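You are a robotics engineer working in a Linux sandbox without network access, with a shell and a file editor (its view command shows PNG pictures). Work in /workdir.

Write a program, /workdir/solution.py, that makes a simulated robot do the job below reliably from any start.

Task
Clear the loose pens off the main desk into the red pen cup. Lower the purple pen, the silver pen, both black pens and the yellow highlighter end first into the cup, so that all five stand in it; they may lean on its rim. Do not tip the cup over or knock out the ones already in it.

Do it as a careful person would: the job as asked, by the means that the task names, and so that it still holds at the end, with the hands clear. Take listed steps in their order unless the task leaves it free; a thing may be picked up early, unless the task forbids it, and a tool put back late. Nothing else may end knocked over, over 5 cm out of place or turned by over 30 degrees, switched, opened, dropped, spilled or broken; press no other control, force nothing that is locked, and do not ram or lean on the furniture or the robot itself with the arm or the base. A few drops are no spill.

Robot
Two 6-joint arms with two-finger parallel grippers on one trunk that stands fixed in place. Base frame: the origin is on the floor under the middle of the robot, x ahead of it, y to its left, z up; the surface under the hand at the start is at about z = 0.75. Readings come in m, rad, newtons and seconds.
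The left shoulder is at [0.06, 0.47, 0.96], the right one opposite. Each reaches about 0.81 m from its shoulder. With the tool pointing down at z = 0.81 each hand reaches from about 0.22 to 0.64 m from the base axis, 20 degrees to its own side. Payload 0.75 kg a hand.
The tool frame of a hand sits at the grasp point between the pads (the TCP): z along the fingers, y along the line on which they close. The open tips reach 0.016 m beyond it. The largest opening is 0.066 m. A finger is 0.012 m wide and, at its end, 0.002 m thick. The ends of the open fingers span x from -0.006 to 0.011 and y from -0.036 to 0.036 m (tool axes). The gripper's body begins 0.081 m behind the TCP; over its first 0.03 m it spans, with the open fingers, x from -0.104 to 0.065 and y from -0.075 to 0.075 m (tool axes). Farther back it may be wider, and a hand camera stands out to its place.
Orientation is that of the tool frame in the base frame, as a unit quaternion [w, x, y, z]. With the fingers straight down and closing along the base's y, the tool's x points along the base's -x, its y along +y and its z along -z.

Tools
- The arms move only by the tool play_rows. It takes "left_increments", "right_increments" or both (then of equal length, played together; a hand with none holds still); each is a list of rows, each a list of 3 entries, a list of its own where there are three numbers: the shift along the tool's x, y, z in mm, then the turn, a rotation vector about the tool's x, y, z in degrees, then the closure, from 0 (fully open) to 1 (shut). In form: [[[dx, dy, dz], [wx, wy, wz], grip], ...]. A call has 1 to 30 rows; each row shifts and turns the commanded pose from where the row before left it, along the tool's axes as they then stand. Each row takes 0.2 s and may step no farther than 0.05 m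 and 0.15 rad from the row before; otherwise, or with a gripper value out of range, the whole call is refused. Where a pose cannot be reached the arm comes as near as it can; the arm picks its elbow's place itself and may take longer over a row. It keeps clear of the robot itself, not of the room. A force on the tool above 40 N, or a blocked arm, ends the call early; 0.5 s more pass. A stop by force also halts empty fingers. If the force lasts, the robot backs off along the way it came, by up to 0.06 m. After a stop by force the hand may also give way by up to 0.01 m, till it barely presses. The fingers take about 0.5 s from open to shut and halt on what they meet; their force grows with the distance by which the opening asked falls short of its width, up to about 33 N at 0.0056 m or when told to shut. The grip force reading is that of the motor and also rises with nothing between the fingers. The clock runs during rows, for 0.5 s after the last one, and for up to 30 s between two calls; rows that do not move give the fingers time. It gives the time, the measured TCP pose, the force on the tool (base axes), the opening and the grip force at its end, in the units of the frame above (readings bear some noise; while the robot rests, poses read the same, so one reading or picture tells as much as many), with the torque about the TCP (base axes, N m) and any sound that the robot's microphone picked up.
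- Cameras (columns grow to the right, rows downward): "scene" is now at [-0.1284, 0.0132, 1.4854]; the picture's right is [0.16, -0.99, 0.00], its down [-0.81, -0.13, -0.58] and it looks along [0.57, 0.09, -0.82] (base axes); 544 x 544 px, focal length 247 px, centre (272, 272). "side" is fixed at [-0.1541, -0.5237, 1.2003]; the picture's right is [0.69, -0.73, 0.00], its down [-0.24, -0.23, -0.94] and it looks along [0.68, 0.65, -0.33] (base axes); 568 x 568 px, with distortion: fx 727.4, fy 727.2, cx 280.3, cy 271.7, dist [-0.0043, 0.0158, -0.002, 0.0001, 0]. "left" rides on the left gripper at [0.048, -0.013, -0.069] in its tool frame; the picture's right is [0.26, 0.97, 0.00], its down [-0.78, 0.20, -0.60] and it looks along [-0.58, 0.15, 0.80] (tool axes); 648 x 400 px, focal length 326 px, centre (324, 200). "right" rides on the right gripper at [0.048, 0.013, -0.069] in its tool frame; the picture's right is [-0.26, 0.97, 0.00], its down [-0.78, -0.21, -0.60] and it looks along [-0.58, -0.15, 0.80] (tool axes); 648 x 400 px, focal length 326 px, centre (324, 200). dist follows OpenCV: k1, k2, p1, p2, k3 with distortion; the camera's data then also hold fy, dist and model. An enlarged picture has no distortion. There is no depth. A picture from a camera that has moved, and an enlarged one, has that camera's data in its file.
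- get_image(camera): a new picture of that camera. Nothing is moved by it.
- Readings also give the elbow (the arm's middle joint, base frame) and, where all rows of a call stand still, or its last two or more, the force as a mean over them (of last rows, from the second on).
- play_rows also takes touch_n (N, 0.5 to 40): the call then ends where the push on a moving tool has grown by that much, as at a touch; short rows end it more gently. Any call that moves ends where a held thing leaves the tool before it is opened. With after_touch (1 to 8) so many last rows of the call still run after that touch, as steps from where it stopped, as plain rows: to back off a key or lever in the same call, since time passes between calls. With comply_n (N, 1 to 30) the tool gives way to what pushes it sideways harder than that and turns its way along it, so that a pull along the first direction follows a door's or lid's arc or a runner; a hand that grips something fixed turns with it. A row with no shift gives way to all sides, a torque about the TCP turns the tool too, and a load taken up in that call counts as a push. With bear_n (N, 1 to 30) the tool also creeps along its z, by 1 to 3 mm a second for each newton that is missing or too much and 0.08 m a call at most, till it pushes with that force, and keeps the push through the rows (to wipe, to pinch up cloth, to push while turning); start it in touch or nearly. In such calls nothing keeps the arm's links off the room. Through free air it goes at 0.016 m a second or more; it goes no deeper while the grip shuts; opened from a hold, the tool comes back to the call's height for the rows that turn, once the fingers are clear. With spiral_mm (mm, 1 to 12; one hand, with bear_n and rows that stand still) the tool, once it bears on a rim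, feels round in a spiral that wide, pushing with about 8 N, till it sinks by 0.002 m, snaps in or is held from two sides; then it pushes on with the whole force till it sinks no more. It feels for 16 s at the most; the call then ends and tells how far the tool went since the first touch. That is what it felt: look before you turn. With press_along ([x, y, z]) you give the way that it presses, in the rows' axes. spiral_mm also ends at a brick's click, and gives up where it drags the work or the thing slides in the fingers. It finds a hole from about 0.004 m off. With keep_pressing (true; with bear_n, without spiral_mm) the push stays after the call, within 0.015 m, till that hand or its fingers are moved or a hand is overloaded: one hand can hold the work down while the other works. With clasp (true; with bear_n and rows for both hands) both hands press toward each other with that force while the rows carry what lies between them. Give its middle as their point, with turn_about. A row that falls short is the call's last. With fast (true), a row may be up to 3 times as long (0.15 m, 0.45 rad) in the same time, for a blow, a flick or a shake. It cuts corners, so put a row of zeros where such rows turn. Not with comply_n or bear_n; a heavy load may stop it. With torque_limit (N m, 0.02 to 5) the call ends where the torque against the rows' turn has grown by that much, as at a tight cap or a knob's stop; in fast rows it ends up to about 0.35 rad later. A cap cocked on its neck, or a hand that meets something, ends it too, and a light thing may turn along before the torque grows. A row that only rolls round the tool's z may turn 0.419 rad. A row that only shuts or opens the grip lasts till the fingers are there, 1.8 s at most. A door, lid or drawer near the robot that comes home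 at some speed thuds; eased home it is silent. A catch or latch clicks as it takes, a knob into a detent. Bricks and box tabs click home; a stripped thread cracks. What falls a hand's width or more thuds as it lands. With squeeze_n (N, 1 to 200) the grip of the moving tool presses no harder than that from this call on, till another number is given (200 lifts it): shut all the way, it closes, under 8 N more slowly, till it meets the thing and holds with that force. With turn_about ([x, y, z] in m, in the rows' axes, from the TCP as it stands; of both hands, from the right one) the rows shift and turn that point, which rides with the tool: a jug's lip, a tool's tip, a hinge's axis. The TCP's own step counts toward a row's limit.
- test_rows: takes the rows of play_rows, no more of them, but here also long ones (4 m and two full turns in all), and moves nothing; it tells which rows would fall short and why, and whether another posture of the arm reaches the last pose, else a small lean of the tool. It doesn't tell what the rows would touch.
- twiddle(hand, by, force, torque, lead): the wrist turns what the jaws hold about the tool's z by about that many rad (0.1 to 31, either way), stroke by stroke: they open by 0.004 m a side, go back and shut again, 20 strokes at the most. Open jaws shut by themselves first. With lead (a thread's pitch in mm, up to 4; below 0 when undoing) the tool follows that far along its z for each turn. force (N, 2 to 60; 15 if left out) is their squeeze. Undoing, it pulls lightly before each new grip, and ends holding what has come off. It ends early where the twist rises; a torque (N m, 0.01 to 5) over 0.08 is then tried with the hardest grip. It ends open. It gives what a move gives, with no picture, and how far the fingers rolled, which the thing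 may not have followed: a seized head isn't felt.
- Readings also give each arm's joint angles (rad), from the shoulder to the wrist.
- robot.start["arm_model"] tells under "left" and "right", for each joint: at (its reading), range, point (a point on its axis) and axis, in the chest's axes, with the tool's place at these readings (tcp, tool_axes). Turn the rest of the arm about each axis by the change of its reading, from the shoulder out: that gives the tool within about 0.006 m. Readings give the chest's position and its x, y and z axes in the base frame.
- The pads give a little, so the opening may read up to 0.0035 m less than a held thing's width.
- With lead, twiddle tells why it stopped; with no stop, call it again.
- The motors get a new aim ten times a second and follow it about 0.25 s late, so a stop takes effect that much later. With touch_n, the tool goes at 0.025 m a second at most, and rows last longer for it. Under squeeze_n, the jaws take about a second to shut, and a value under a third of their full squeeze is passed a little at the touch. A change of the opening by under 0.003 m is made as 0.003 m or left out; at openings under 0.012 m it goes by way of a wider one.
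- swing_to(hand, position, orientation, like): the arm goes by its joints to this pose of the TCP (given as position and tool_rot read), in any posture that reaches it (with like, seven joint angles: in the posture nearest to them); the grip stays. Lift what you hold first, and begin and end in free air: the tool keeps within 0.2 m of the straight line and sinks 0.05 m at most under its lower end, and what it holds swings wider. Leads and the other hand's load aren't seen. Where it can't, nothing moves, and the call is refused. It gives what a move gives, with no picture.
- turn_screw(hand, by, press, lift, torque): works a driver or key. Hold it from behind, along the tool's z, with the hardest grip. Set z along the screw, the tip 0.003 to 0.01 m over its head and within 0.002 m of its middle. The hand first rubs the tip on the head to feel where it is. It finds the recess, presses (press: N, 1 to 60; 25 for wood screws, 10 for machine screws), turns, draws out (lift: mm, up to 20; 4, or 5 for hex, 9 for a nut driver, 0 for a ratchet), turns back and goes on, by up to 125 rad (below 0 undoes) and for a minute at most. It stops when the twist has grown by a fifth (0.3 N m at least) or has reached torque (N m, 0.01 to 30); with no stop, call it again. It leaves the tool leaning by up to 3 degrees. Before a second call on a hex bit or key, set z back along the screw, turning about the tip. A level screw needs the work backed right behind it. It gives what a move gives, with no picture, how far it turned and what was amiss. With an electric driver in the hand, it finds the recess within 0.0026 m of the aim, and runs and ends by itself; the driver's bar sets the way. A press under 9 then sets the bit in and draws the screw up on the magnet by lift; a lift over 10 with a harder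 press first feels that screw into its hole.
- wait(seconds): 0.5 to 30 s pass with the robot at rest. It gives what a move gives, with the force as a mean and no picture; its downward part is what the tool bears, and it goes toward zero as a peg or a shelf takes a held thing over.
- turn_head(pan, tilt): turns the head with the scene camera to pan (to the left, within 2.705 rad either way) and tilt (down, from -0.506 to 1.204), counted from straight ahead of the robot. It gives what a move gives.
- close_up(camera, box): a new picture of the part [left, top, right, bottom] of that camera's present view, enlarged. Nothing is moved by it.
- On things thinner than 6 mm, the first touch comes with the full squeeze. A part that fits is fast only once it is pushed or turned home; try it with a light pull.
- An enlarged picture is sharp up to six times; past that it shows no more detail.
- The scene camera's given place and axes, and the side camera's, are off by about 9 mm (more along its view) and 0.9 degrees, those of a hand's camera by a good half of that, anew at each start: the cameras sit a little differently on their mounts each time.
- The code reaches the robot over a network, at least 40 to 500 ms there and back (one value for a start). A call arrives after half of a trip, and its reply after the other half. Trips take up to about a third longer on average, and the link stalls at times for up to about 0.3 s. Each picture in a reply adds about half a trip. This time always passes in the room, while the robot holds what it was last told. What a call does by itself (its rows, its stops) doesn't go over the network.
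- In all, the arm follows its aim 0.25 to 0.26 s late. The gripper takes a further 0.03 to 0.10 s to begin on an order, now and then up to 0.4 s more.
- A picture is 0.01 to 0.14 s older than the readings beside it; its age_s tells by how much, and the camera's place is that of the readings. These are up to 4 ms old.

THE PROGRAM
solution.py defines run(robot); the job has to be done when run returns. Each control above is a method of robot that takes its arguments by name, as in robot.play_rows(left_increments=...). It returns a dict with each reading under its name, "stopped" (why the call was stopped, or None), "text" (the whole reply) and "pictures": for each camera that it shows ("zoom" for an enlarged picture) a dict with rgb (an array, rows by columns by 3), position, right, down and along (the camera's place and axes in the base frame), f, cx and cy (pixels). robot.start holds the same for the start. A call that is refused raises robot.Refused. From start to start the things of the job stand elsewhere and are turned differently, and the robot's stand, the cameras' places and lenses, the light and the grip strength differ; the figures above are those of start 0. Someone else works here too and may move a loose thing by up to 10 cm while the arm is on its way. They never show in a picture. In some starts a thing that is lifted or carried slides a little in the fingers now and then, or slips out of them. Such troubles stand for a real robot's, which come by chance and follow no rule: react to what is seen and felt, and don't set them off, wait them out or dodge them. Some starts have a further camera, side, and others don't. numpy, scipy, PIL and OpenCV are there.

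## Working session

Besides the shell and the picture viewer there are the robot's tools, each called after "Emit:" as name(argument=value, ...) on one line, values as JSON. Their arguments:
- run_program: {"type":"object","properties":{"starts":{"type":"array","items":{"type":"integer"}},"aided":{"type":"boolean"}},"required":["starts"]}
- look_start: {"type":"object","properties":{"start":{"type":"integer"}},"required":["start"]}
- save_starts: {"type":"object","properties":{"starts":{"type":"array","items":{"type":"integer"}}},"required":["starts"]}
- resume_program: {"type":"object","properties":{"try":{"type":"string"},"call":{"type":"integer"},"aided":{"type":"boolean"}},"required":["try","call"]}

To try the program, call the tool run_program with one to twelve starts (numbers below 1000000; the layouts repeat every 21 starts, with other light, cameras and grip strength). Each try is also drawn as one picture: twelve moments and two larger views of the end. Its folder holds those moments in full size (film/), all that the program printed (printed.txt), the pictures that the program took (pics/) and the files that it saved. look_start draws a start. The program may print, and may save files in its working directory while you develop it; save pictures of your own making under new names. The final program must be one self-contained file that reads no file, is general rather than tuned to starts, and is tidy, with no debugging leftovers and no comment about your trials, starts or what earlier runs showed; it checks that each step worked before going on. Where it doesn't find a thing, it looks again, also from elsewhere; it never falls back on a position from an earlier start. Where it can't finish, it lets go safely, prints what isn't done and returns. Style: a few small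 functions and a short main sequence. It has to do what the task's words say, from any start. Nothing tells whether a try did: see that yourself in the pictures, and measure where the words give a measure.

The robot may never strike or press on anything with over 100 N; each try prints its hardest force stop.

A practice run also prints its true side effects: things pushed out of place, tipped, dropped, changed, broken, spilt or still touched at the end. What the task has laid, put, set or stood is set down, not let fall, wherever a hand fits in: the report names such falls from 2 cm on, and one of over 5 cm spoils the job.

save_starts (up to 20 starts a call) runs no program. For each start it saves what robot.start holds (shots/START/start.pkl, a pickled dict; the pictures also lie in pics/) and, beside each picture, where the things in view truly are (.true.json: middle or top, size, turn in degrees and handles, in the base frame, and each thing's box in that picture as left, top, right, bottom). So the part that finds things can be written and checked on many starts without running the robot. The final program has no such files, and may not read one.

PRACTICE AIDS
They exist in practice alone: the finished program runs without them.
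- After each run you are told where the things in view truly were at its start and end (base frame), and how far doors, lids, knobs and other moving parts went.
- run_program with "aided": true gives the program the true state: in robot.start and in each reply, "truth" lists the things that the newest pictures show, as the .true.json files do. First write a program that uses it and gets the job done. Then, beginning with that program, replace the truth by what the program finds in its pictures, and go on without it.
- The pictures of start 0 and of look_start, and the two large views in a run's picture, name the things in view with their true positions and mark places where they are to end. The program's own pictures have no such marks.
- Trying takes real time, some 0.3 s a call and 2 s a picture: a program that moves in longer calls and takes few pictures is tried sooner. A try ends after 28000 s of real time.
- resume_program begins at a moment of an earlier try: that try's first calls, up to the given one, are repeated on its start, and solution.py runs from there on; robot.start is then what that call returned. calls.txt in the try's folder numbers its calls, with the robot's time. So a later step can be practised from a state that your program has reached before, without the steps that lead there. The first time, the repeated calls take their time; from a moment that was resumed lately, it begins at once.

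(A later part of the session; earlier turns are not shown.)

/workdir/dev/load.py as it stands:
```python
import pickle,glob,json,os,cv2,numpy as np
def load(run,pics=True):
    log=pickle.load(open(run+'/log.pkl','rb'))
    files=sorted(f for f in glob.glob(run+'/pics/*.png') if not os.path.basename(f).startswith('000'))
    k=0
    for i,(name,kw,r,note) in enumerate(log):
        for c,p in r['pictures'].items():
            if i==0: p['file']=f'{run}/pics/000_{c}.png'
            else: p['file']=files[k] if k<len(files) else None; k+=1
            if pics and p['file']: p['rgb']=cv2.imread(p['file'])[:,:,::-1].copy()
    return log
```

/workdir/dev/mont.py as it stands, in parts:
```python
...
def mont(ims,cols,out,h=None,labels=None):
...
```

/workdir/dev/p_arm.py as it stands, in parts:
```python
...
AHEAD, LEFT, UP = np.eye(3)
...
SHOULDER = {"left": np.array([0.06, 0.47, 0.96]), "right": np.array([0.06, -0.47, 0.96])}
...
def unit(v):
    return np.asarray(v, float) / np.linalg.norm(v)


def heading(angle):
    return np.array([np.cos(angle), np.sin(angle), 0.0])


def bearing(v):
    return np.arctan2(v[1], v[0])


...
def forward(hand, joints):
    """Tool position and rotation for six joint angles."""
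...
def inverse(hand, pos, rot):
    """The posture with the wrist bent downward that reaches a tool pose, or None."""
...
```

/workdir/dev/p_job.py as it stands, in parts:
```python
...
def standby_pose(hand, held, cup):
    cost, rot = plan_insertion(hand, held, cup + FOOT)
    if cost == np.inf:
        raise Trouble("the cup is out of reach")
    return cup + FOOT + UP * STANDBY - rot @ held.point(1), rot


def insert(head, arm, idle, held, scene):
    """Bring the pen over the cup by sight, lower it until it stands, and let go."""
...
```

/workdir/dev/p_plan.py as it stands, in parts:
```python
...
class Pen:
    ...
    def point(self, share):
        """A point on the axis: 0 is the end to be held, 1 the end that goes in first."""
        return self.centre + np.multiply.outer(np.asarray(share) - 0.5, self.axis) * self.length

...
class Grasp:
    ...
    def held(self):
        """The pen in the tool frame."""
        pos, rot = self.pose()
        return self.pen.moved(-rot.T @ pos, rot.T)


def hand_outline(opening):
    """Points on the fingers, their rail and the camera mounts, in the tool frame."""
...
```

```bash
cd /workdir; cat dev/moves.py; cat > dev/calls.py <<'E'
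import sys; sys.path.insert(0,'/workdir/dev')
from load import *
from scipy.spatial.transform import Rotation as R
np.set_printoptions(precision=1,suppress=True,linewidth=220)
run,a,b=sys.argv[1:4]
log=load(run,False)
for i in range(int(a),min(int(b)+1,len(log))):
    name,kw,r,n=log[i]
    if 'left_position' not in r: print(i,name,kw.get('camera'),n['tag']); continue
    h=kw.get('hand') or ('left' if 'left_increments' in kw else 'right')
    rows=kw.get(h+'_increments',[]); w,x,y,z=r[h+'_tool_rot']
    print(i,name,n['tag'],h,len(rows),'cl',round(rows[-1][2],2) if rows else '',f"t {r['t']:.1f}",np.array(r[h+'_position'])*1e3,R.from_quat([x,y,z,w]).as_matrix()[:,2].round(2).tolist(),'F',np.array(r[h+'_ft_force']),'gap',r[h+'_finger_gap'],r[h+'_grasp_force'],np.delete(r[h+'_joint angles'],2).round(2).tolist(),(r['stopped'] or '')[:60])
E
python3 dev/calls.py runs/009_start9 12 24; python3 dev/calls.py runs/009_start9 74 100;  python3 dev/calls.py runs/009_start7 12 26; python3 dev/calls.py runs/009_start2 12 22; python3 dev/calls.py runs/009_start2 52 62
```

```text
import sys; sys.path.insert(0,'/workdir/dev')
from load import *
log=load(sys.argv[1],False); last={}; k=-1
for i,(name,kw,r,n) in enumerate(log):
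    if r['pictures'] and i: k+=1
    if r.get('stopped'): print(i,name,'STOP',r['stopped'][:90],r.get('t'))
    if r['pictures']:
        for t in r.get('truth',[]):
            if 'centre' in t and t['name'] not in('pen','monitor lead'):
                c=np.array(t['centre'])
                if t['name'] in last and np.linalg.norm(c-last[t['name']])>0.0025 and c[2]<0.8: print(i,'pic',k,n.get('tag'),t['name'],last[t['name']],'->',c,t.get('yaw'))
                last[t['name']]=c
12 play_rows grip left 3 cl 0.61 t 13.1 [ 381.   340.4 1037.6] [0.14, -0.37, -0.92] F [12.8 -0.3  5. ] gap 0.026 0.0 [0.18, -0.19, 1.91, 0.37, 1.23, -1.12] 
13 swing_to swing left 0 cl  t 15.4 [437.8 194.3 945.4] [0.33, -0.09, -0.94] F [-9.9  9.2  0. ] gap 0.026 0.0 [0.69, 0.22, 1.72, -0.18, 0.89, 0.52] 
14 play_rows move left 7 cl 0.61 t 17.7 [439.7 192.1 875.7] [0.33, -0.09, -0.94] F [ 2.6 -2.2  6.4] gap 0.026 0.0 [0.69, 0.33, 1.8, -0.22, 0.7, 0.58] 
15 get_image left sight_lying
16 play_rows move left 7 cl 0.61 t 20.5 [483.3 196.2 813.8] [0.33, -0.08, -0.94] F [-11.9   7.8   4.2] gap 0.026 0.0 [0.62, 0.54, 1.7, -0.22, 0.59, 0.53] 
17 get_image left sight_lying
18 play_rows move left 6 cl 0.61 t 23.2 [494.9 194.8 789.6] [0.32, -0.08, -0.94] F [-11.6   7.2   5.7] gap 0.026 0.1 [0.61, 0.61, 1.66, -0.22, 0.56, 0.51] 
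19 play_rows press left 17 cl 0.61 t 27.5 [501.5 193.6 771.8] [0.32, -0.08, -0.94] F [-10.5   6.9   6.2] gap 0.026 0.1 [0.6, 0.67, 1.63, -0.23, 0.54, 0.51] 
20 get_image left sight_lying
21 play_rows grip left 3 cl 1.0 t 29.8 [504.8 191.9 776.2] [0.33, -0.09, -0.94] F [-6.6  4.2  8.4] gap 0.0 21.0 [0.6, 0.66, 1.62, -0.22, 0.53, 0.51] 
22 play_rows grip left 3 cl 0.58 t 31.9 [505.2 192.1 776.5] [0.33, -0.09, -0.94] F [ 0.1 -0.1  0.6] gap 0.0281 0.1 [0.6, 0.66, 1.62, -0.22, 0.53, 0.51] 
23 play_rows move left 12 cl 0.58 t 35.2 [505.  192.  937.8] [0.33, -0.09, -0.94] F [-1.   0.6 -9.8] gap 0.0281 0.1 [0.6, 0.4, 1.46, -0.14, 0.95, 0.4] 
24 play_rows grip left 3 cl 0.0 t 37.4 [505.3 192.3 938.3] [0.33, -0.09, -0.94] F [ 3.9 -2.1  1.6] gap 0.066 0.0 [0.6, 0.4, 1.46, -0.14, 0.95, 0.4] 
74 swing_to swing left 0 cl  t 113.5 [449.8 195.1 946. ] [0.2, 0.07, -0.98] F [-13.6  12.2  -1.6] gap 0.026 0.1 [0.69, 0.37, 1.46, -0.19, 1.21, 0.5] 
75 play_rows move left 7 cl 0.61 t 115.8 [450.8 192.5 882.1] [0.19, 0.07, -0.98] F [ 3.6 -1.5  6.5] gap 0.026 0.0 [0.69, 0.45, 1.55, -0.21, 1.04, 0.53] 
76 get_image left sight_lying
77 play_rows move left 7 cl 0.61 t 118.8 [483.7 206.4 815.7] [0.19, 0.08, -0.98] F [-13.7   9.4   4. ] gap 0.026 0.1 [0.63, 0.62, 1.52, -0.22, 0.92, 0.5] 
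78 get_image left sight_lying
79 play_rows move left 6 cl 0.61 t 121.4 [493.1 209.  790.7] [0.2, 0.07, -0.98] F [-13.7   8.9   4.8] gap 0.026 0.2 [0.61, 0.68, 1.5, -0.23, 0.86, 0.49] 
80 play_rows press left 17 cl 0.61 t 125.8 [497.5 210.6 768.6] [0.19, 0.07, -0.98] F [-12.7   8.4   7.7] gap 0.026 0.0 [0.6, 0.73, 1.49, -0.23, 0.82, 0.49] 
81 get_image left sight_lying
82 play_rows grip left 3 cl 1.0 t 128.0 [499.5 209.8 767.9] [0.2, 0.07, -0.98] F [-9.6  5.5  5.4] gap 0.008 26.7 [0.6, 0.73, 1.48, -0.24, 0.82, 0.5] 
83 play_rows move left 12 cl 1.0 t 131.4 [498.9 210.5 937.5] [0.19, 0.07, -0.98] F [-1.   1.9 -9. ] gap 0.008 27.0 [0.6, 0.48, 1.31, -0.18, 1.24, 0.39] 
84 swing_to swing left 0 cl  t 135.2 [ 435.5   84.3 1018.3] [0.2, -0.95, -0.23] F [15.1 -7.3 -3.5] gap 0.008 27.3 [0.53, 0.28, 1.88, 1.8, 0.84, 1.2] 
85 play_rows move left 7 cl 1.0 t 137.5 [ 488.4   28.8 1013.2] [0.21, -0.95, -0.22] F [-13.9  10.3  -0.3] gap 0.008 27.1 [0.58, 0.49, 1.56, 1.74, 0.77, 1.32] 
86 close_up scene sight_held
87 get_image right sight_held
88 play_rows move left 5 cl 1.0 t 141.0 [ 511.2   43.6 1021.4] [0.2, -0.95, -0.24] F [-16.8   8.6  -0.1] gap 0.008 26.8 [0.52, 0.52, 1.48, 1.64, 0.81, 1.46] 
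89 close_up scene sight_held
90 get_image right sight_held
91 play_rows move left 8 cl 1.0 t 145.0 [511.1  43.4 966.6] [0.2, -0.95, -0.25] F [ 2.6 -2.5  5.8] gap 0.008 27.2 [0.52, 0.6, 1.52, 1.76, 0.82, 1.28] 
92 play_rows press left 21 cl 1.0 t 150.1 [510.8  43.6 910.3] [0.2, -0.95, -0.25] F [ 3.2 -2.4  5. ] gap 0.008 27.2 [0.52, 0.71, 1.54, 1.87, 0.85, 1.11] 
93 play_rows press left 21 cl 1.0 t 155.1 [509.6  45.  874.6] [0.2, -0.95, -0.24] F [-8.1  4.7  7.5] gap 0.008 26.6 [0.52, 0.79, 1.54, 1.94, 0.88, 1.02] 
94 close_up scene insert
95 get_image right insert
96 play_rows grip left 3 cl 0.48 t 158.8 [509.7  44.8 874.5] [0.2, -0.95, -0.24] F [-4.2  3.2  1.2] gap 0.034 0.0 [0.52, 0.79, 1.54, 1.94, 0.88, 1.03] 
97 play_rows move left 9 cl 0.48 t 161.4 [498.4 103.2 884.8] [0.2, -0.95, -0.24] F [15.  -8.2 -9.1] gap 0.034 0.1 [0.42, 0.68, 1.73, 1.9, 0.97, 0.96] 
98 play_rows move left 8 cl 0.48 t 163.9 [498.2 102.8 966.3] [0.2, -0.95, -0.25] F [-2.1  2.  -8.7] gap 0.034 0.0 [0.42, 0.5, 1.71, 1.75, 0.92, 1.2] 
99 play_rows grip left 3 cl 0.0 t 165.6 [499.  102.8 968.4] [0.2, -0.95, -0.25] F [ 5.8 -2.3 -6.4] gap 0.066 0.1 [0.42, 0.5, 1.71, 1.75, 0.92, 1.2] 
100 swing_to swing left 0 cl  t 168.4 [ 383.1  337.9 1038.3] [0.12, -0.39, -0.91] F [14.6 -3.5  2. ] gap 0.066 0.0 [0.18, -0.17, 1.89, 0.39, 1.25, -1.18] 
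12 get_image right survey
13 play_rows grip left 3 cl 0.61 t 12.8 [ 377.3  340.8 1042.2] [0.05, -0.4, -0.91] F [-12.4   0.2  -6.4] gap 0.0261 0.1 [0.16, -0.15, 1.85, 0.41, 1.34, -1.39] 
14 swing_to swing left 0 cl  t 15.8 [278.1 166.  947.3] [0.5, -0.09, -0.86] F [ 0.9 -2.4  7.8] gap 0.0261 0.0 [1.18, -0.04, 2.11, -0.59, 0.87, 1.39] 
15 play_rows move left 8 cl 0.61 t 18.1 [276.4 168.6 863.2] [0.5, -0.07, -0.87] F [ 1.7 -4.2  6.3] gap 0.0261 0.1 [1.18, 0.13, 2.23, -0.79, 0.65, 1.66] 
16 get_image left sight_lying
17 play_rows move left 7 cl 0.61 t 20.6 [325.5 136.9 808.7] [0.49, -0.1, -0.87] F [-6.8 11.4  5.5] gap 0.0261 0.1 [1.08, 0.39, 2.08, -0.91, 0.51, 1.65] 
18 get_image left sight_lying
19 play_rows move left 6 cl 0.61 t 22.9 [334.9 136.9 788. ] [0.49, -0.1, -0.87] F [-7.2  8.6  5.4] gap 0.0261 0.0 [1.06, 0.45, 2.06, -1.0, 0.47, 1.73] 
20 play_rows press left 17 cl 0.61 t 27.1 [341.4 135.5 775.8] [0.49, -0.1, -0.87] F [-6.8  9.7  6.2] gap 0.0261 0.1 [1.04, 0.49, 2.05, -1.04, 0.45, 1.76] 
21 get_image left sight_lying
22 play_rows grip left 3 cl 1.0 t 29.0 [343.4 133.8 778.5] [0.5, -0.1, -0.86] F [-5.4  6.6  7.6] gap 0.0 26.1 [1.04, 0.49, 2.04, -1.04, 0.45, 1.76] 
23 play_rows grip left 3 cl 0.58 t 30.5 [343.1 133.8 777. ] [0.49, -0.1, -0.86] F [-5.   6.5  5.1] gap 0.0281 0.0 [1.04, 0.49, 2.04, -1.04, 0.45, 1.77] 
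24 play_rows move left 12 cl 0.58 t 33.7 [342.6 134.6 938.6] [0.49, -0.1, -0.87] F [-1.   1.4 -9.4] gap 0.0281 0.0 [1.04, 0.13, 1.91, -0.55, 0.81, 1.17] 
25 play_rows grip left 3 cl 0.0 t 35.2 [342.8 134.5 939.7] [0.49, -0.1, -0.86] F [ 2.  -3.7 -5.8] gap 0.0659 0.1 [1.04, 0.13, 1.91, -0.55, 0.81, 1.17] 
26 swing_to swing left 0 cl  t 38.0 [ 379.5  340.3 1031.7] [0.02, -0.4, -0.92] F [ -0.6  -1.6 -10.7] gap 0.0659 0.0 [0.16, -0.12, 1.86, 0.41, 1.33, -1.39] 
12 swing_to swing left 0 cl  t 11.7 [486.8 180.7 946.8] [0.51, 0.06, -0.86] F [-11.3  11.7  -0.3] gap 0.0259 0.0 [0.75, 0.36, 1.55, -0.51, 0.93, 0.89] 
13 play_rows move left 8 cl 0.61 t 14.0 [486.6 176.7 861.3] [0.51, 0.07, -0.86] F [ 0.5 -0.8  5.7] gap 0.0259 0.1 [0.75, 0.5, 1.65, -0.62, 0.74, 1.07] 
14 get_image left sight_lying
15 play_rows move left 8 cl 0.61 t 16.7 [543.5 209.3 809.4] [0.51, 0.06, -0.86] F [-11.8   7.9   4.9] gap 0.0259 0.1 [0.62, 0.66, 1.56, -0.64, 0.62, 0.99] 
16 get_image left sight_lying
17 play_rows move left 7 cl 0.61 t 19.1 [570.4 212.3 789.5] [0.51, 0.07, -0.86] F [-9.6  6.1  4.8] gap 0.0259 0.1 [0.59, 0.75, 1.45, -0.63, 0.62, 0.94] 
18 play_rows press left 17 cl 0.61 t 23.2 [579.4 214.4 769.7] [0.5, 0.08, -0.86] F [-13.8   8.    6.8] gap 0.0259 0.1 [0.57, 0.82, 1.4, -0.63, 0.61, 0.94] 
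19 get_image left sight_lying
20 play_rows grip left 3 cl 1.0 t 25.2 [582.8 213.1 773.6] [0.51, 0.07, -0.86] F [ 8.  -6.6  0.5] gap 0.0 25.6 [0.57, 0.82, 1.39, -0.64, 0.6, 0.94] stopped in row 3 (left hand): the held thing left the tool; 
21 play_rows grip left 3 cl 0.58 t 26.7 [582.3 213.5 773.1] [0.51, 0.08, -0.86] F [-9.1  7.  -0.6] gap 0.0281 0.1 [0.57, 0.82, 1.39, -0.63, 0.61, 0.94] 
22 play_rows move left 12 cl 0.58 t 29.8 [583.3 212.7 952.3] [0.52, 0.07, -0.85] F [ 1.7  0.3 -8.7] gap 0.0281 0.1 [0.57, 0.55, 1.24, -0.42, 0.96, 0.65] 
52 swing_to swing left 0 cl  t 66.6 [535.  197.7 948.9] [0.18, -0.04, -0.98] F [-19.2  10.9  -3.2] gap 0.0259 0.1 [0.55, 0.58, 1.1, -0.07, 1.28, 0.42] 
53 play_rows move left 7 cl 0.61 t 68.7 [536.3 196.9 882.4] [0.17, -0.03, -0.98] F [ 2.7 -0.7  6.2] gap 0.0259 0.0 [0.55, 0.65, 1.21, -0.08, 1.12, 0.43] 
54 get_image left sight_lying
55 play_rows move left 7 cl 0.61 t 71.1 [579.3 206.4 815.9] [0.17, -0.02, -0.99] F [-19.5   9.3   3.6] gap 0.0259 0.1 [0.49, 0.87, 1.03, -0.08, 1.09, 0.42] 
56 get_image left sight_lying
57 play_rows move left 6 cl 0.61 t 73.4 [592.7 208.4 791.6] [0.17, -0.01, -0.99] F [-17.1   8.5   3.5] gap 0.0259 0.2 [0.48, 0.95, 0.95, -0.07, 1.08, 0.4] 
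58 play_rows press left 17 cl 0.61 t 77.5 [597.8 207.2 768. ] [0.17, -0.02, -0.99] F [-23.5  11.8   9.9] gap 0.0256 0.0 [0.48, 1.01, 0.92, -0.07, 1.05, 0.4] 
59 get_image left sight_lying
60 play_rows grip left 3 cl 1.0 t 79.3 [600.5 205.6 767.3] [0.19, -0.02, -0.98] F [-1.8 -0.2  8. ] gap 0.009 33.3 [0.48, 1.01, 0.92, -0.08, 1.04, 0.41] 
61 play_rows move left 12 cl 1.0 t 82.4 [601.2 205.5 934. ] [0.18, -0.02, -0.98] F [ 9.9 -4.6  5.6] gap 0.009 32.6 [0.48, 0.88, 0.61, -0.06, 1.48, 0.37] 
62 swing_to swing left 0 cl  t 83.5 [600.7 207.4 946.8] [0.18, -0.02, -0.98] F [-23.9  12.1  -6.4] gap 0.009 33.6 [0.47, 0.88, 0.56, -0.06, 1.53, 0.37] 
```

```bash
cd /workdir; python3 - <<'E'
import sys; sys.path.insert(0,'dev')
from load import *; from mont import mont
def pics(run):
    log=load(run,False); return [p['file'] for name,kw,r,n in log[1:] for c,p in r['pictures'].items()]
ims=[];lab=[]
for s,idx in((9,(7,8,9,36)),(9,(49,50,51,69)),(7,(7,8,9,36)),(2,(7,8,9,27))):
    P=pics(f'runs/009_start{s}')
    for i in idx: ims.append(P[i]); lab.append(f'{s}:{i}')
mont(ims,4,'v/a.png',300,lab)
E
```

```text
(no output)
```

View /workdir/v/a.png

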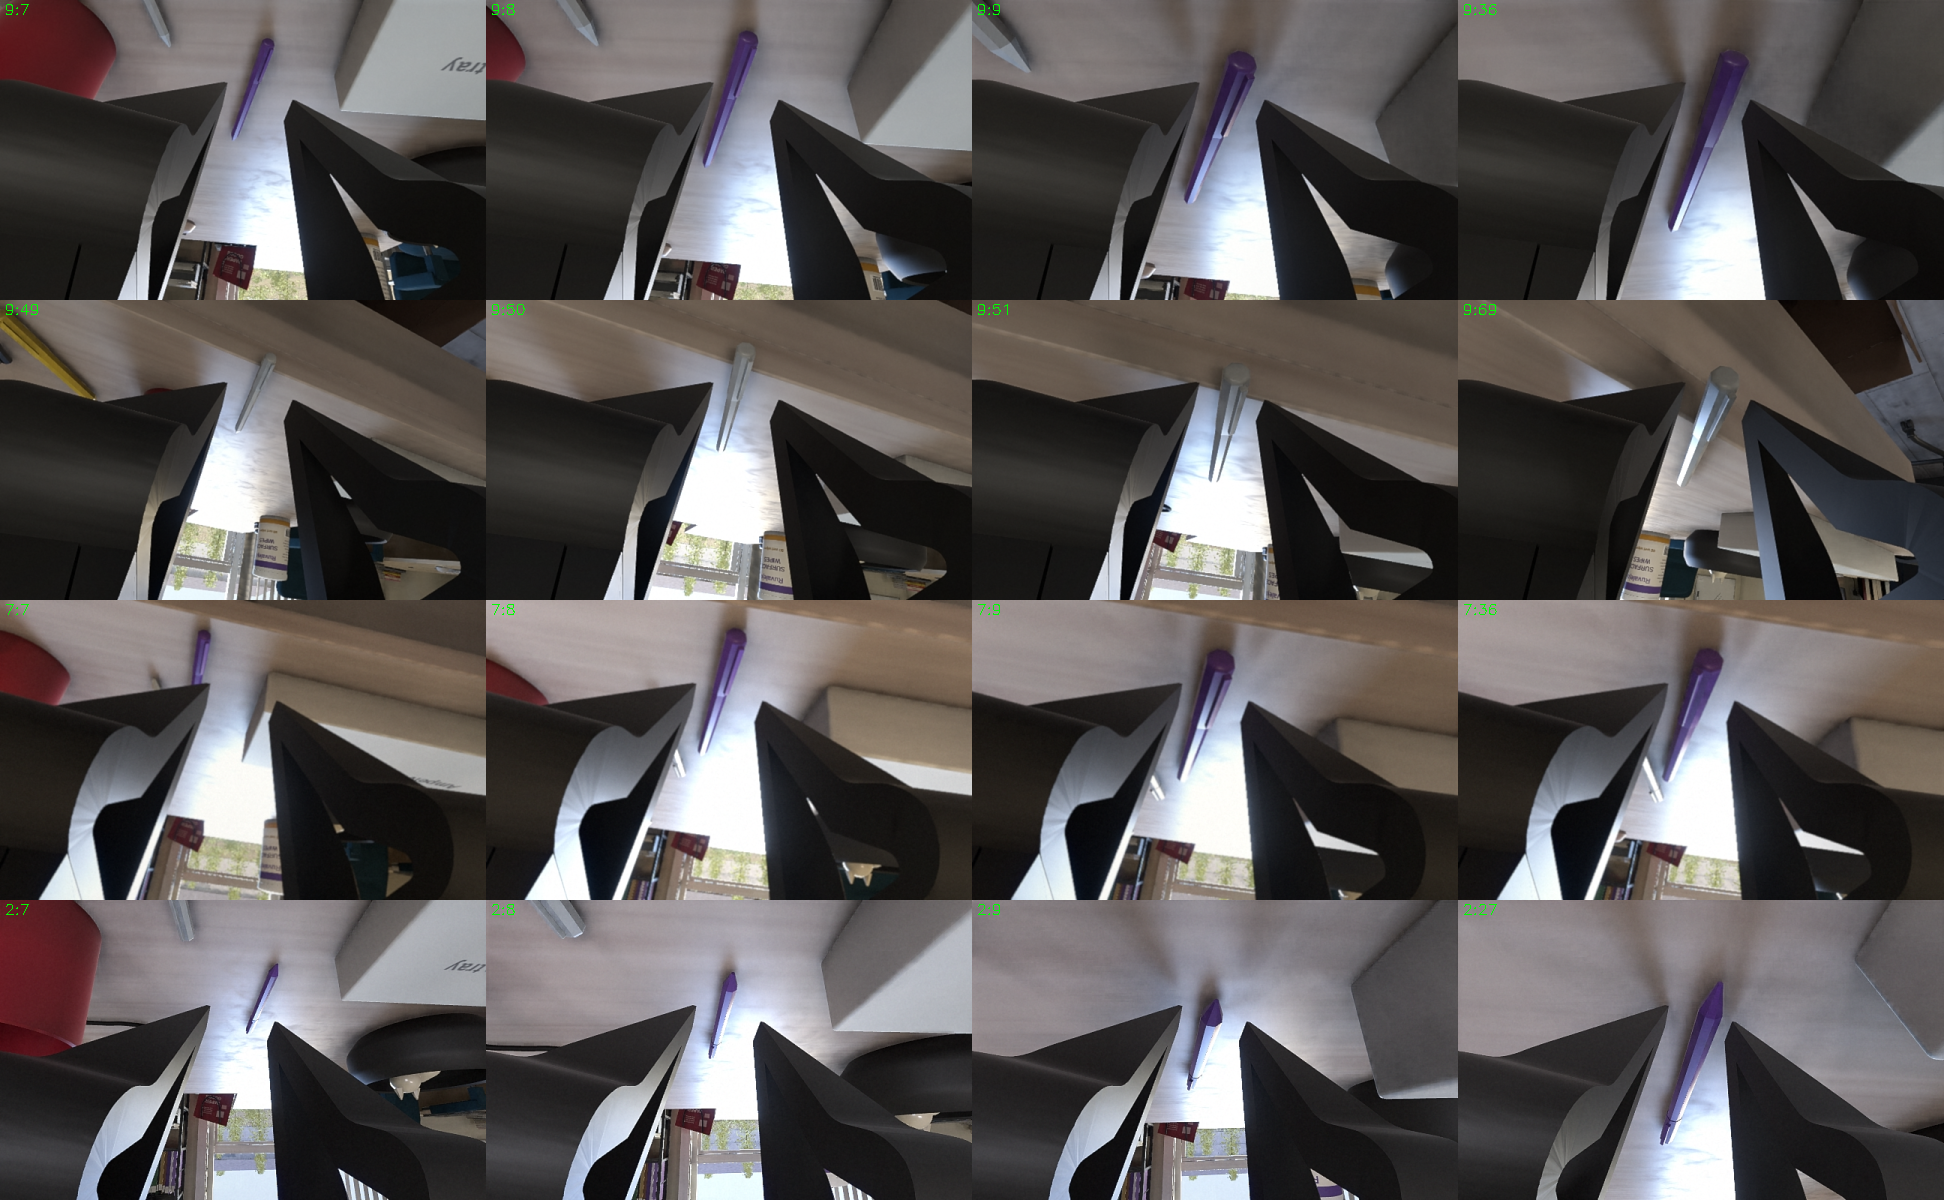

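```bash
cd /workdir; grep -n "def pick" -A42 dev/p_aided.py; grep -n "def play" -A25 dev/base.py | head -80; python3 - <<'E'
import sys; sys.path.insert(0,'dev')
from load import *
np.set_printoptions(precision=1,suppress=True,linewidth=220)
from scipy.spatial.transform import Rotation as R
for run in('007_start0','007_start3','009_start9','009_start4','009_start7','009_start2'):
    log=load('runs/'+run,False); prev={}
    for i,(name,kw,r,n) in enumerate(log):
        if name=='play_rows':
            h='left' if 'left_increments' in kw else 'right'; rows=kw[h+'_increments']
            if rows[-1][2]==1 and h in prev and prev[h][h+'_finger_gap']>0.018:
                p=prev[h]; w,x,y,z=r[h+'_tool_rot']; M=R.from_quat([x,y,z,w]).as_matrix()
                print(run,i,h,{k:v for k,v in kw.items() if 'incr' not in k},len(rows),'tilt',round(np.degrees(np.arcsin(-M[2,0]))),'roll',round(np.degrees(np.arcsin(M[2,1]))),np.array(p[h+'_position'])*1e3,'d',(np.array(r[h+'_position'])-p[h+'_position'])*1e3,p[h+'_ft_force'],r[h+'_ft_force'],r[h+'_finger_gap'])
        if 'left_position' in r:
            prev={'left':r,'right':r}
E
```

```text
63:def pick(robot,arms,t,cup,filled):
64-    L=t['size'][0]; c=np.array(t['centre']); d=axis_of(t)
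65-    cost,hand,near,far,tilt,roll,cl,q=plan_grasp(c-d*L/2,c+d*L/2,cup,filled)
66-    dbg('plan',hand,near,far,tilt,roll,round(cl,3)); arm=arms[hand]
67-    d=unit(far-near); R=grasp_rot(d,np.radians(tilt),np.radians(roll)); p=near+d*STUB-R@PAD
68-    high=p-0.1*R[:,2]; high[2]=0.98
69-    arm.closure=1-(t['size'][2]+0.017)/MAX_OPENING
70-    qh=nearest_posture(hand,high,R,q)
71-    if qh is None: high=p-0.2*R[:,2]; qh=nearest_posture(hand,high,R,q)
72-    arm.swing(qh); st(arm,'high',high)
73-    def same(r):
74-        if not any(np.linalg.norm(np.array(u['centre'])-c)<0.008 for u in tpens(r)): raise Trouble('moved')
75-    try:
76-        for back in (0.1,0.045,0.018):
77-            arm.move(p-back*R[:,2],R); st(arm,'hover',p-back*R[:,2]); same(pic(robot,hand,f'hover{back}'))
78-        goal=p.copy()
79-        for k in range(4):
80-            goal=goal-UP*(0.008 if k else 0.004)
81-            arm.move(goal,R,step=0.006,relax=False); st(arm,'touch',goal)
82-            if arm.pos[2]-goal[2]>0.005: break
83-        same(pic(robot,hand,'touch'))
84-        arm.grip(0); st(arm,'shut'); pic(robot,hand,'shut')
85-        if arm.gap<0.004: raise Trouble('missed')
86-    except Trouble:
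87-        arm.grip(0.026); arm.move(arm.pos-0.1*R[:,2]+0.03*UP); arm.move(high); raise
88-    arm.move(arm.pos+0.04*UP-0.02*R[:,2],step=0.012); st(arm,'lift'); pic(robot,hand,'lift')
89-    arm.move(high); st(arm,'high'); pic(robot,hand,'high')
90-    return arm,np.radians(tilt),L
91-def insert(robot,arm,tilt,L,cup,k):
92-    hand=arm.hand; sg=1 if hand=='left' else -1
93-    dt=np.array([-np.cos(tilt),0,np.sin(tilt)]); tipt=PAD+dt*(L-STUB)
94-    lean=np.radians(15); dp=-np.sin(lean)*heading(0)-np.cos(lean)*UP
95-    best=None
96-    for az in range(-80,1,10):
97-        u=heading(np.radians(az*sg)); n=unit(u-dp*(u@dp))
98-        nt=np.array([np.sin(tilt),0,np.cos(tilt)])
99-        R=np.column_stack([dp,n,np.cross(dp,n)])@np.column_stack([dt,nt,np.cross(dt,nt)]).T
100-        foot=np.array([cup[0]-0.012,cup[1],DESK+CUP_FLOOR])
101-        for q in inverse(hand,foot-dp*0.15-R@tipt,R):
102-            path=[q]
103-            for s in (0.1,0.05,0,-0.015):
104-                path.append(nearest_posture(hand,foot-dp*s-R@tipt,R,path[-1]))
105-                if path[-1] is None: break
007_start0 15 left {} 3 tilt 21 roll 0 [450.4 165.2 766.9] d [ 1.  -0.6  0.3] [-9.6, 8.6, 20.2] [-0.4, 0.4, -0.9] 0.0125
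007_start0 53 left {} 3 tilt 21 roll -1 [405.4 107.3 767.6] d [ 0.3 -4.3  0.1] [-17.1, 18.9, 21.1] [-9.7, 10.1, 15.9] 0.0079
007_start0 91 right {} 3 tilt 21 roll 1 [ 432.4 -147.9  768.6] d [3.5 1.1 0.1] [-19.1, -14.6, 23.4] [-11.0, -10.4, 19.5] 0.0092
007_start0 145 right {} 3 tilt 20 roll 0 [ 390.6 -200.7  768.7] d [ 0.9 -0.7  0.2] [-19.4, -8.3, 31.9] [-0.4, -0.9, -0.4] 0.0238
007_start0 147 right {} 9 tilt 20 roll 1 [ 391.5 -201.4  768.9] d [-8.4  1.8 71.5] [-0.4, -0.9, -0.4] [5.6, 7.6, -2.9] 0.0092
007_start0 183 right {} 3 tilt 36 roll -1 [571.8 -77.6 767.1] d [-0.2  2.4 -0.6] [-9.4, -9.0, 12.3] [-5.0, -4.8, 10.4] 0.0092
007_start3 14 left {} 3 tilt 21 roll 0 [444.7 209.7 770.5] d [ 0.6  1.4 -1.4] [-10.4, 2.5, 9.2] [-10.6, 5.3, 9.4] 0.0092
007_start3 31 left {} 3 tilt 21 roll 0 [427.2 225.5 769.2] d [ 2.1  4.1 -0.2] [-9.1, 3.5, 12.8] [-9.4, 6.8, 8.7] 0.0092
007_start3 68 left {} 3 tilt 32 roll -25 [432.8 111.  772.4] d [ 1.4  1.4 -3. ] [-15.0, 12.3, 19.6] [-7.1, 6.5, 12.2] 0.0078
007_start3 105 right {} 3 tilt 20 roll 1 [ 436.7 -123.1  770. ] d [2.3 1.6 0. ] [-14.1, -12.4, 13.1] [-9.4, -7.4, 9.4] 0.0092
007_start3 159 right {} 3 tilt 21 roll 0 [ 432.4 -237.9  768.9] d [ 1.2 -2.1  0.3] [-19.1, -9.6, 28.5] [-1.1, -2.7, 0.5] 0.0194
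007_start3 161 right {} 9 tilt 22 roll 0 [ 433.6 -240.   769.2] d [-6.7 -0.3 74. ] [-1.1, -2.7, 0.5] [3.4, 3.0, -2.1] 0.0092
007_start3 211 right {} 3 tilt 18 roll 25 [451.2 -62.5 774.3] d [ 0.7  0.1 -1.8] [-17.0, -14.9, 16.1] [-10.3, -9.6, 10.0] 0.0122
009_start9 21 left {} 3 tilt 20 roll 0 [501.5 193.6 771.8] d [ 3.3 -1.7  4.4] [-10.5, 6.9, 6.2] [-6.6, 4.2, 8.4] 0.0
009_start9 41 left {} 3 tilt 20 roll 0 [505.2 202.5 772.7] d [ 3.5 -1.7  3.6] [-12.9, 7.7, 5.3] [-2.6, 1.3, 7.1] 0.0
009_start9 61 left {} 3 tilt 10 roll 7 [513.4 204.3 768.5] d [ 1.1 -0.6 -1. ] [-16.2, 9.2, 8.7] [-11.0, 5.6, 5.6] 0.0092
009_start9 82 left {} 3 tilt 10 roll 7 [497.5 210.6 768.6] d [ 2.  -0.8 -0.7] [-12.7, 8.4, 7.7] [-9.6, 5.5, 5.4] 0.008
009_start9 116 left {} 3 tilt 30 roll 0 [365.2 102.  772.8] d [ 0.2 -1.4  0.5] [-6.6, 10.3, 6.4] [-7.3, 10.7, 7.5] 0.0
009_start9 136 left {} 3 tilt 30 roll 0 [340.  101.7 774.9] d [ 0.5 -0.4  0.2] [-6.4, 10.6, 7.0] [-5.9, 8.0, 6.5] 0.0
009_start9 156 left {} 3 tilt 30 roll 0 [345.7  85.4 767. ] d [ 0.5  0.3 -0.5] [0.1, -2.5, 5.6] [0.7, -3.7, 5.2] 0.0092
009_start9 190 right {} 3 tilt 30 roll 0 [ 431.9 -195.3  773.7] d [3.3 1.6 5. ] [-9.3, -8.8, 5.9] [-6.6, -6.6, 8.6] 0.0
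009_start4 22 left {} 3 tilt 20 roll 0 [503.8 160.1 770.1] d [ 0.5 -1.   0.1] [-15.4, 9.0, 4.9] [-15.2, 9.8, 5.4] 0.0091
009_start4 46 left {} 3 tilt 20 roll 0 [502.2 166.6 770.1] d [ 1.4 -1.8 -0.3] [-16.4, 10.9, 8.9] [-5.1, 3.1, 6.5] 0.0091
009_start4 70 left {} 3 tilt 10 roll 0 [500.2 170.1 768.5] d [ 1.8 -1.3 -0.1] [-13.5, 9.8, 8.9] [-11.5, 8.2, 6.3] 0.0091
009_start4 98 left {} 3 tilt 20 roll 0 [504.  168.2 769.9] d [ 1.7 -0.6  0. ] [-15.8, 12.1, 10.1] [-15.1, 9.0, 7.2] 0.0091
009_start4 122 left {} 3 tilt 10 roll 0 [504.6 167.1 768.6] d [ 1.3 -0.4  0. ] [-15.0, 10.7, 8.9] [-14.5, 10.7, 7.2] 0.0091
009_start4 153 left {} 3 tilt 10 roll 0 [506.  172.1 768.2] d [ 1.6 -0.2  0.3] [-18.3, 12.9, 11.0] [-13.6, 9.4, 7.5] 0.0091
009_start4 197 left {} 3 tilt 30 roll 0 [594.4 179.8 770.1] d [ 0.8 -1.   0. ] [-22.1, 10.7, 8.7] [-13.1, 6.6, 7.1] 0.0091
009_start7 22 left {} 3 tilt 30 roll 0 [341.4 135.5 775.8] d [ 2.  -1.7  2.7] [-6.8, 9.7, 6.2] [-5.4, 6.6, 7.6] 0.0
009_start7 42 left {} 3 tilt 30 roll 0 [342.6 134.5 775.7] d [ 1.7 -2.2  2.6] [-8.0, 10.0, 7.9] [-6.1, 7.2, 8.2] 0.0
009_start7 62 left {} 3 tilt 30 roll 0 [343.5 133.1 777.1] d [ 1.3 -1.2  1.3] [-7.9, 9.8, 7.5] [-6.5, 10.5, 7.4] 0.0
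009_start7 82 left {} 3 tilt 30 roll 0 [343.5 125.1 776.3] d [ 1.7 -1.4  2.1] [-7.3, 11.0, 7.0] [1.9, 2.1, 1.9] 0.0059
009_start7 102 left {} 3 tilt 30 roll 0 [344.9 119.  775.9] d [ 1.  -1.2  0.8] [-7.1, 10.2, 6.9] [-6.5, 9.2, 10.0] 0.0055
009_start7 123 left {} 3 tilt 31 roll 0 [344.7 115.7 776.3] d [ 2.3 -1.4  2.7] [-7.3, 11.1, 6.5] [-5.6, 8.1, 8.1] 0.0
009_start7 143 left {} 3 tilt 30 roll 0 [346.5 113.6 776.1] d [ 2.  -1.   2.6] [-7.7, 9.8, 6.9] [0.8, -0.1, -0.1] 0.0
009_start7 163 left {} 3 tilt 30 roll 0 [346.7 112.8 775.3] d [ 1.1 -0.9  0.8] [-6.9, 11.0, 6.3] [-6.4, 8.9, 10.1] 0.0059
009_start2 20 left {} 3 tilt 30 roll 7 [579.4 214.4 769.7] d [ 3.4 -1.3  3.9] [-13.8, 8.0, 6.8] [8.0, -6.6, 0.5] 0.0
009_start2 40 left {} 3 tilt 30 roll 7 [583.  214.5 770.5] d [ 2.3 -0.5  2.6] [-13.4, 7.7, 6.0] [-11.0, 5.3, 7.0] 0.0
009_start2 60 left {} 3 tilt 11 roll 0 [597.8 207.2 768. ] d [ 2.7 -1.6 -0.7] [-23.5, 11.8, 9.9] [-1.8, -0.2, 8.0] 0.009
009_start2 84 left {} 3 tilt 10 roll 0 [598.1 204.7 767.8] d [ 0.8 -1.1 -0.4] [-17.9, 8.9, 8.8] [-20.7, 10.1, 7.3] 0.009
009_start2 108 left {} 3 tilt 10 roll 0 [596.7 204.1 767.7] d [ 0.  -0.5 -0.5] [-11.8, 5.5, 9.6] [-11.7, 5.4, 7.4] 0.009
009_start2 132 left {} 3 tilt 30 roll 7 [582.7 215.7 769.8] d [ 2.  -0.8  1.8] [-13.6, 7.5, 6.7] [-9.5, 5.6, 4.6] 0.0
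009_start2 152 left {} 3 tilt 10 roll 0 [599.4 216.2 768.2] d [ 0.2 -1.3 -0.7] [-16.5, 7.0, 10.2] [-13.7, 6.0, 7.3] 0.009
009_start2 176 left {} 3 tilt 10 roll -1 [598.5 215.6 767.9] d [ 0.6 -0.7 -0.3] [-8.5, 2.8, 8.1] [-11.0, 4.9, 5.6] 0.009
```

```bash
cd /workdir/dev; cat > t_ev.py <<'E'
from t_hand import *
exec(open('/workdir/dev/p_job.py').read())
import pickle
def events(run): return pickle.load(open(run+'/events.pkl','rb'))
def P(d): return Pen(d['kind'],d['centre'],d['axis'])
E
cat > t_sw.py <<'E'
from t_ev import *
for s in (2,4,9):
    run=f'../runs/009_start{s}'; log=load(run,False)
    for name,n0,n1,args,err,res in events(run):
        if name!='insert': continue
        arm=args[1]; held=P(args[3]); cup=args[4]['cup']
        pos,rot=standby_pose(arm['hand'],held,cup)
        pos=pos + 0.01 * UP - 0.08 * heading(bearing(pos - SHOULDER[arm['hand']]))
        q=inverse(arm['hand'],pos,rot); q0=arm['joints']
        path=np.array([forward(arm['hand'],q0+(q-q0)*t)[0] for t in np.linspace(0,1,21)])
        d=unit(path[-1]-path[0]); off=np.linalg.norm(np.cross(path-path[0],d),axis=1).max()
        print(s,n0,(err or 'ok')[:22].ljust(22),q0.round(2),q.round(2),pos,rot[:,2].round(2),'off',round(off,3),'sink',round(min(path[0,2],path[-1,2])-path[:,2].min(),3))
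E
python3 t_sw.py; cd ..;  python3 dev/calls.py runs/009_start4 70 78;  python3 dev/calls.py runs/009_start4 122 132; python3 dev/calls.py runs/009_start4 153 160
```

```text
2 62 it found no way there; [ 0.48  0.88  0.61 -0.06  1.48  0.37] [0.49 0.35 1.75 1.74 0.85 1.27] [0.47  0.082 1.025] [ 0.21 -0.95 -0.22] off 0.047 sink 0.003
2 86 it found no way there; [ 0.48  0.89  0.59 -0.06  1.5   0.37] [0.49 0.35 1.75 1.74 0.85 1.27] [0.47  0.082 1.025] [ 0.21 -0.95 -0.22] off 0.046 sink 0.003
2 110 it found no way there; [ 0.48  0.87  0.63 -0.06  1.48  0.38] [0.49 0.35 1.75 1.74 0.85 1.27] [0.47  0.082 1.025] [ 0.21 -0.95 -0.22] off 0.046 sink 0.003
2 154 it found no way there; [ 0.45  0.84  0.68 -0.04  1.45  0.25] [0.49 0.35 1.75 1.74 0.85 1.27] [0.47  0.082 1.025] [ 0.21 -0.95 -0.22] off 0.044 sink 0.003
2 178 it found no way there; [ 0.45  0.83  0.69 -0.03  1.44  0.24] [0.49 0.35 1.75 1.74 0.85 1.27] [0.47  0.082 1.025] [ 0.21 -0.95 -0.22] off 0.044 sink 0.003
4 24 it found no way there; [ 0.52  0.51  1.28  0.26  1.11 -0.82] [0.63 0.21 1.83 1.51 0.7  1.52] [0.407 0.059 1.028] [ 0.16 -0.91 -0.38] off 0.021 sink 0.0
4 48 it found no way there; [ 0.52  0.49  1.34  0.27  1.06 -0.84] [0.63 0.21 1.83 1.51 0.7  1.52] [0.407 0.059 1.028] [ 0.16 -0.91 -0.38] off 0.021 sink 0.0
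4 72 out of reach           [ 0.56  0.56  1.18  0.12  1.27 -0.72] [ 1.09  0.18  1.9  -1.69  0.58 -1.09] [0.4   0.053 1.027] [ 0.83 -0.42 -0.35] off 0.034 sink 0.002
4 100 it found no way there; [ 0.51  0.49  1.32  0.26  1.08 -0.84] [0.63 0.22 1.85 1.55 0.69 1.46] [0.405 0.06  1.016] [ 0.16 -0.91 -0.38] off 0.02 sink 0.0
4 124 the red outline is not [ 0.56  0.59  1.12  0.11  1.3  -0.73] [ 1.1   0.2   1.92 -1.74  0.59 -1.02] [0.397 0.053 1.015] [ 0.83 -0.42 -0.35] off 0.033 sink 0.003
4 155 out of reach           [ 0.55  0.58  1.15  0.12  1.28 -0.75] [ 1.09  0.2   1.92 -1.74  0.59 -1.02] [0.397 0.054 1.015] [ 0.83 -0.42 -0.35] off 0.033 sink 0.003
4 199 it found no way there; [ 0.37  0.74  0.94  0.44  1.16 -1.03] [0.71 0.16 1.76 0.98 0.55 2.13] [0.406 0.06  1.032] [ 0.25 -0.79 -0.56] off 0.029 sink 0.0
9 84 ok                     [ 0.6   0.48  1.31 -0.18  1.24  0.39] [0.53 0.26 1.9  1.82 0.83 1.19] [0.434 0.085 1.025] [ 0.21 -0.95 -0.22] off 0.069 sink 0.011
9 158 ok                     [ 1.14  0.47  1.4  -0.53  1.35  1.76] [0.61 0.18 1.73 1.01 0.63 2.05] [0.433 0.085 1.032] [ 0.25 -0.79 -0.56] off 0.024 sink 0.013
70 play_rows grip left 3 cl 1.0 t 106.9 [502.  168.8 768.4] [0.06, -0.17, -0.98] F [-11.5   8.2   6.3] gap 0.0091 32.6 [0.56, 0.79, 1.35, 0.15, 0.86, -0.79] 
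71 play_rows move left 12 cl 1.0 t 110.0 [500.5 169.  934.1] [0.05, -0.17, -0.98] F [-2.5  1.7 -9.6] gap 0.0091 33.2 [0.56, 0.56, 1.18, 0.12, 1.27, -0.72] 
72 swing_to swing left 0 cl  t 113.2 [ 402.1   51.2 1020.3] [0.83, -0.42, -0.37] F [  7.3 -15.9  -3.4] gap 0.0091 33.0 [1.09, 0.2, 1.89, -1.68, 0.58, -1.1] 
73 play_rows move left 7 cl 1.0 t 115.3 [ 446.7   -8.5 1016.8] [0.83, -0.42, -0.36] F [-10.1  15.9  -0.6] gap 0.0091 33.1 [1.06, 0.42, 1.57, -1.55, 0.55, -1.26] 
74 close_up scene sight_held
75 get_image right sight_held
76 swing_to swing left 0 cl  t 120.0 [501.8 169.9 929.9] [0.04, -0.15, -0.99] F [ 22.5 -14.2   0.9] gap 0.0091 32.6 [0.56, 0.59, 1.15, 0.11, 1.29, -0.73] 
77 play_rows move left 11 cl 1.0 t 123.0 [500.4 173.9 788.5] [0.05, -0.16, -0.99] F [ 4.5 -3.   5.1] gap 0.0091 32.8 [0.55, 0.75, 1.36, 0.14, 0.91, -0.79] 
78 play_rows press left 15 cl 1.0 t 126.8 [500.5 174.  768.6] [0.05, -0.16, -0.98] F [-4.   2.9 10.8] gap 0.0091 32.9 [0.55, 0.78, 1.37, 0.15, 0.86, -0.8] 
122 play_rows grip left 3 cl 1.0 t 194.3 [505.9 166.7 768.6] [0.06, -0.17, -0.98] F [-14.5  10.7   7.2] gap 0.0091 32.7 [0.56, 0.8, 1.33, 0.14, 0.88, -0.8] 
123 play_rows move left 12 cl 1.0 t 197.5 [506.6 165.7 935.4] [0.05, -0.16, -0.99] F [-1.7  1.1 -9.5] gap 0.0091 33.2 [0.56, 0.59, 1.12, 0.11, 1.3, -0.73] 
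124 swing_to swing left 0 cl  t 200.7 [ 400.3   52.8 1007.6] [0.83, -0.41, -0.36] F [  7.8 -15.8  -4.1] gap 0.0091 33.2 [1.09, 0.22, 1.92, -1.74, 0.59, -1.02] 
125 play_rows move left 7 cl 1.0 t 202.8 [ 447.3   -9.6 1005.1] [0.83, -0.42, -0.36] F [-9.8 12.9  0.5] gap 0.0091 33.3 [1.06, 0.44, 1.57, -1.6, 0.55, -1.21] 
126 close_up scene sight_held
127 get_image right sight_held
128 play_rows move left 7 cl 1.0 t 206.2 [434.9 -16.4 939.2] [0.81, -0.42, -0.41] F [ 1.3 -2.7  5.3] gap 0.0091 32.9 [1.09, 0.54, 1.62, -1.71, 0.56, -1.0] 
129 close_up scene sight_held
130 get_image right sight_held
131 swing_to swing left 0 cl  t 210.2 [505.4 166.3 929.8] [0.04, -0.16, -0.99] F [ 22.4 -14.8   1.5] gap 0.0091 33.4 [0.56, 0.61, 1.12, 0.12, 1.31, -0.75] 
132 play_rows move left 11 cl 1.0 t 213.2 [504.4 171.4 788.7] [0.05, -0.17, -0.98] F [ 3.8 -1.8  5.9] gap 0.0091 32.4 [0.55, 0.76, 1.34, 0.15, 0.92, -0.81] 
153 play_rows grip left 3 cl 1.0 t 245.0 [507.6 171.9 768.5] [0.06, -0.16, -0.98] F [-13.6   9.4   7.5] gap 0.0091 33.2 [0.55, 0.8, 1.34, 0.14, 0.87, -0.81] 
154 play_rows move left 12 cl 1.0 t 248.2 [506.4 173.3 934.2] [0.05, -0.16, -0.99] F [-1.4  0.7 -9.2] gap 0.0091 33.1 [0.55, 0.58, 1.15, 0.12, 1.28, -0.75] 
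155 swing_to swing left 0 cl  t 251.3 [ 400.    53.2 1008.5] [0.84, -0.41, -0.36] F [  7.6 -16.3  -4.1] gap 0.0091 33.1 [1.09, 0.22, 1.91, -1.73, 0.59, -1.03] 
156 play_rows move left 7 cl 1.0 t 253.5 [ 447.8   -7.6 1004.9] [0.83, -0.43, -0.36] F [-10.7  15.8   0.1] gap 0.0091 33.5 [1.06, 0.44, 1.58, -1.61, 0.54, -1.2] 
157 close_up scene sight_held
158 get_image right sight_held
159 swing_to swing left 0 cl  t 258.1 [506.1 169.8 930.4] [0.03, -0.15, -0.99] F [ 24.4 -14.4   1.1] gap 0.0091 32.9 [0.55, 0.6, 1.12, 0.12, 1.31, -0.76] 
160 play_rows move left 11 cl 1.0 t 261.1 [506.8 176.4 788.8] [0.05, -0.17, -0.99] F [ 4.1 -2.7  5.5] gap 0.0091 32.5 [0.54, 0.76, 1.34, 0.15, 0.92, -0.82] 
```

```bash
cd /workdir/dev; cat >> t_sw.py <<'E'
        tips=np.array([(lambda f:f[0]+f[1]@held.point(1))(forward(arm['hand'],q0+(q-q0)*t)) for t in np.linspace(0,1,21)])
        k=tips[:,2].argmin(); r=np.linalg.norm((tips-cup)[:,:2],axis=1)
        out=np.array([(lambda f:f[0]+hand_outline(.01)@f[1].T)(forward(arm['hand'],q0+(q-q0)*t)) for t in np.linspace(0,1,21)])
        print('      tip low',tips[k],'r',r[k].round(3),'min r',r.min().round(3),'z there',tips[r.argmin(),2].round(3),'hand low',out[...,2].min().round(3))
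E
python3 t_sw.py | cut -c1-130
```

```text
2 62 it found no way there; [ 0.48  0.88  0.61 -0.06  1.48  0.37] [0.49 0.35 1.75 1.74 0.85 1.27] [0.47  0.082 1.025] [ 0.21 -0.95
      tip low [0.579 0.103 0.89 ] r 0.106 min r 0.066 z there 0.897 hand low 0.913
2 86 it found no way there; [ 0.48  0.89  0.59 -0.06  1.5   0.37] [0.49 0.35 1.75 1.74 0.85 1.27] [0.47  0.082 1.025] [ 0.21 -0.95
      tip low [0.579 0.101 0.892] r 0.104 min r 0.064 z there 0.898 hand low 0.914
2 110 it found no way there; [ 0.48  0.87  0.63 -0.06  1.48  0.38] [0.49 0.35 1.75 1.74 0.85 1.27] [0.47  0.082 1.025] [ 0.21 -0.9
      tip low [0.576 0.103 0.891] r 0.104 min r 0.066 z there 0.897 hand low 0.914
2 154 it found no way there; [ 0.45  0.84  0.68 -0.04  1.45  0.25] [0.49 0.35 1.75 1.74 0.85 1.27] [0.47  0.082 1.025] [ 0.21 -0.9
      tip low [0.568 0.101 0.893] r 0.099 min r 0.069 z there 0.899 hand low 0.912
2 178 it found no way there; [ 0.45  0.83  0.69 -0.03  1.44  0.24] [0.49 0.35 1.75 1.74 0.85 1.27] [0.47  0.082 1.025] [ 0.21 -0.9
      tip low [0.568 0.102 0.894] r 0.1 min r 0.069 z there 0.9 hand low 0.914
4 24 it found no way there; [ 0.52  0.51  1.28  0.26  1.11 -0.82] [0.63 0.21 1.83 1.51 0.7  1.52] [0.407 0.059 1.028] [ 0.16 -0.91
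      tip low [0.439 0.063 0.903] r 0.078 min r 0.078 z there 0.903 hand low 0.922
4 48 it found no way there; [ 0.52  0.49  1.34  0.27  1.06 -0.84] [0.63 0.21 1.83 1.51 0.7  1.52] [0.407 0.059 1.028] [ 0.16 -0.91
      tip low [0.439 0.065 0.901] r 0.08 min r 0.08 z there 0.903 hand low 0.916
4 72 out of reach           [ 0.56  0.56  1.18  0.12  1.27 -0.72] [ 1.09  0.18  1.9  -1.69  0.58 -1.09] [0.4   0.053 1.027] [ 0.83
      tip low [0.499 0.076 0.896] r 0.103 min r 0.076 z there 0.911 hand low 0.914
4 100 it found no way there; [ 0.51  0.49  1.32  0.26  1.08 -0.84] [0.63 0.22 1.85 1.55 0.69 1.46] [0.405 0.06  1.016] [ 0.16 -0.9
      tip low [0.434 0.062 0.904] r 0.078 min r 0.078 z there 0.904 hand low 0.917
4 124 the red outline is not [ 0.56  0.59  1.12  0.11  1.3  -0.73] [ 1.1   0.2   1.92 -1.74  0.59 -1.02] [0.397 0.053 1.015] [ 0.8
      tip low [0.506 0.087 0.897] r 0.116 min r 0.077 z there 0.913 hand low 0.914
4 155 out of reach           [ 0.55  0.58  1.15  0.12  1.28 -0.75] [ 1.09  0.2   1.92 -1.74  0.59 -1.02] [0.397 0.054 1.015] [ 0.8
      tip low [0.505 0.094 0.895] r 0.121 min r 0.079 z there 0.913 hand low 0.913
4 199 it found no way there; [ 0.37  0.74  0.94  0.44  1.16 -1.03] [0.71 0.16 1.76 0.98 0.55 2.13] [0.406 0.06  1.032] [ 0.25 -0.7
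      tip low [0.462 0.068 0.907] r 0.083 min r 0.077 z there 0.907 hand low 0.919
9 84 ok                     [ 0.6   0.48  1.31 -0.18  1.24  0.39] [0.53 0.26 1.9  1.82 0.83 1.19] [0.434 0.085 1.025] [ 0.21 -0.95
      tip low [0.487 0.125 0.875] r 0.109 min r 0.089 z there 0.913 hand low 0.909
9 158 ok                     [ 1.14  0.47  1.4  -0.53  1.35  1.76] [0.61 0.18 1.73 1.01 0.63 2.05] [0.433 0.085 1.032] [ 0.25 -0.7
      tip low [0.385 0.126 0.847] r 0.147 min r 0.089 z there 0.913 hand low 0.908
```

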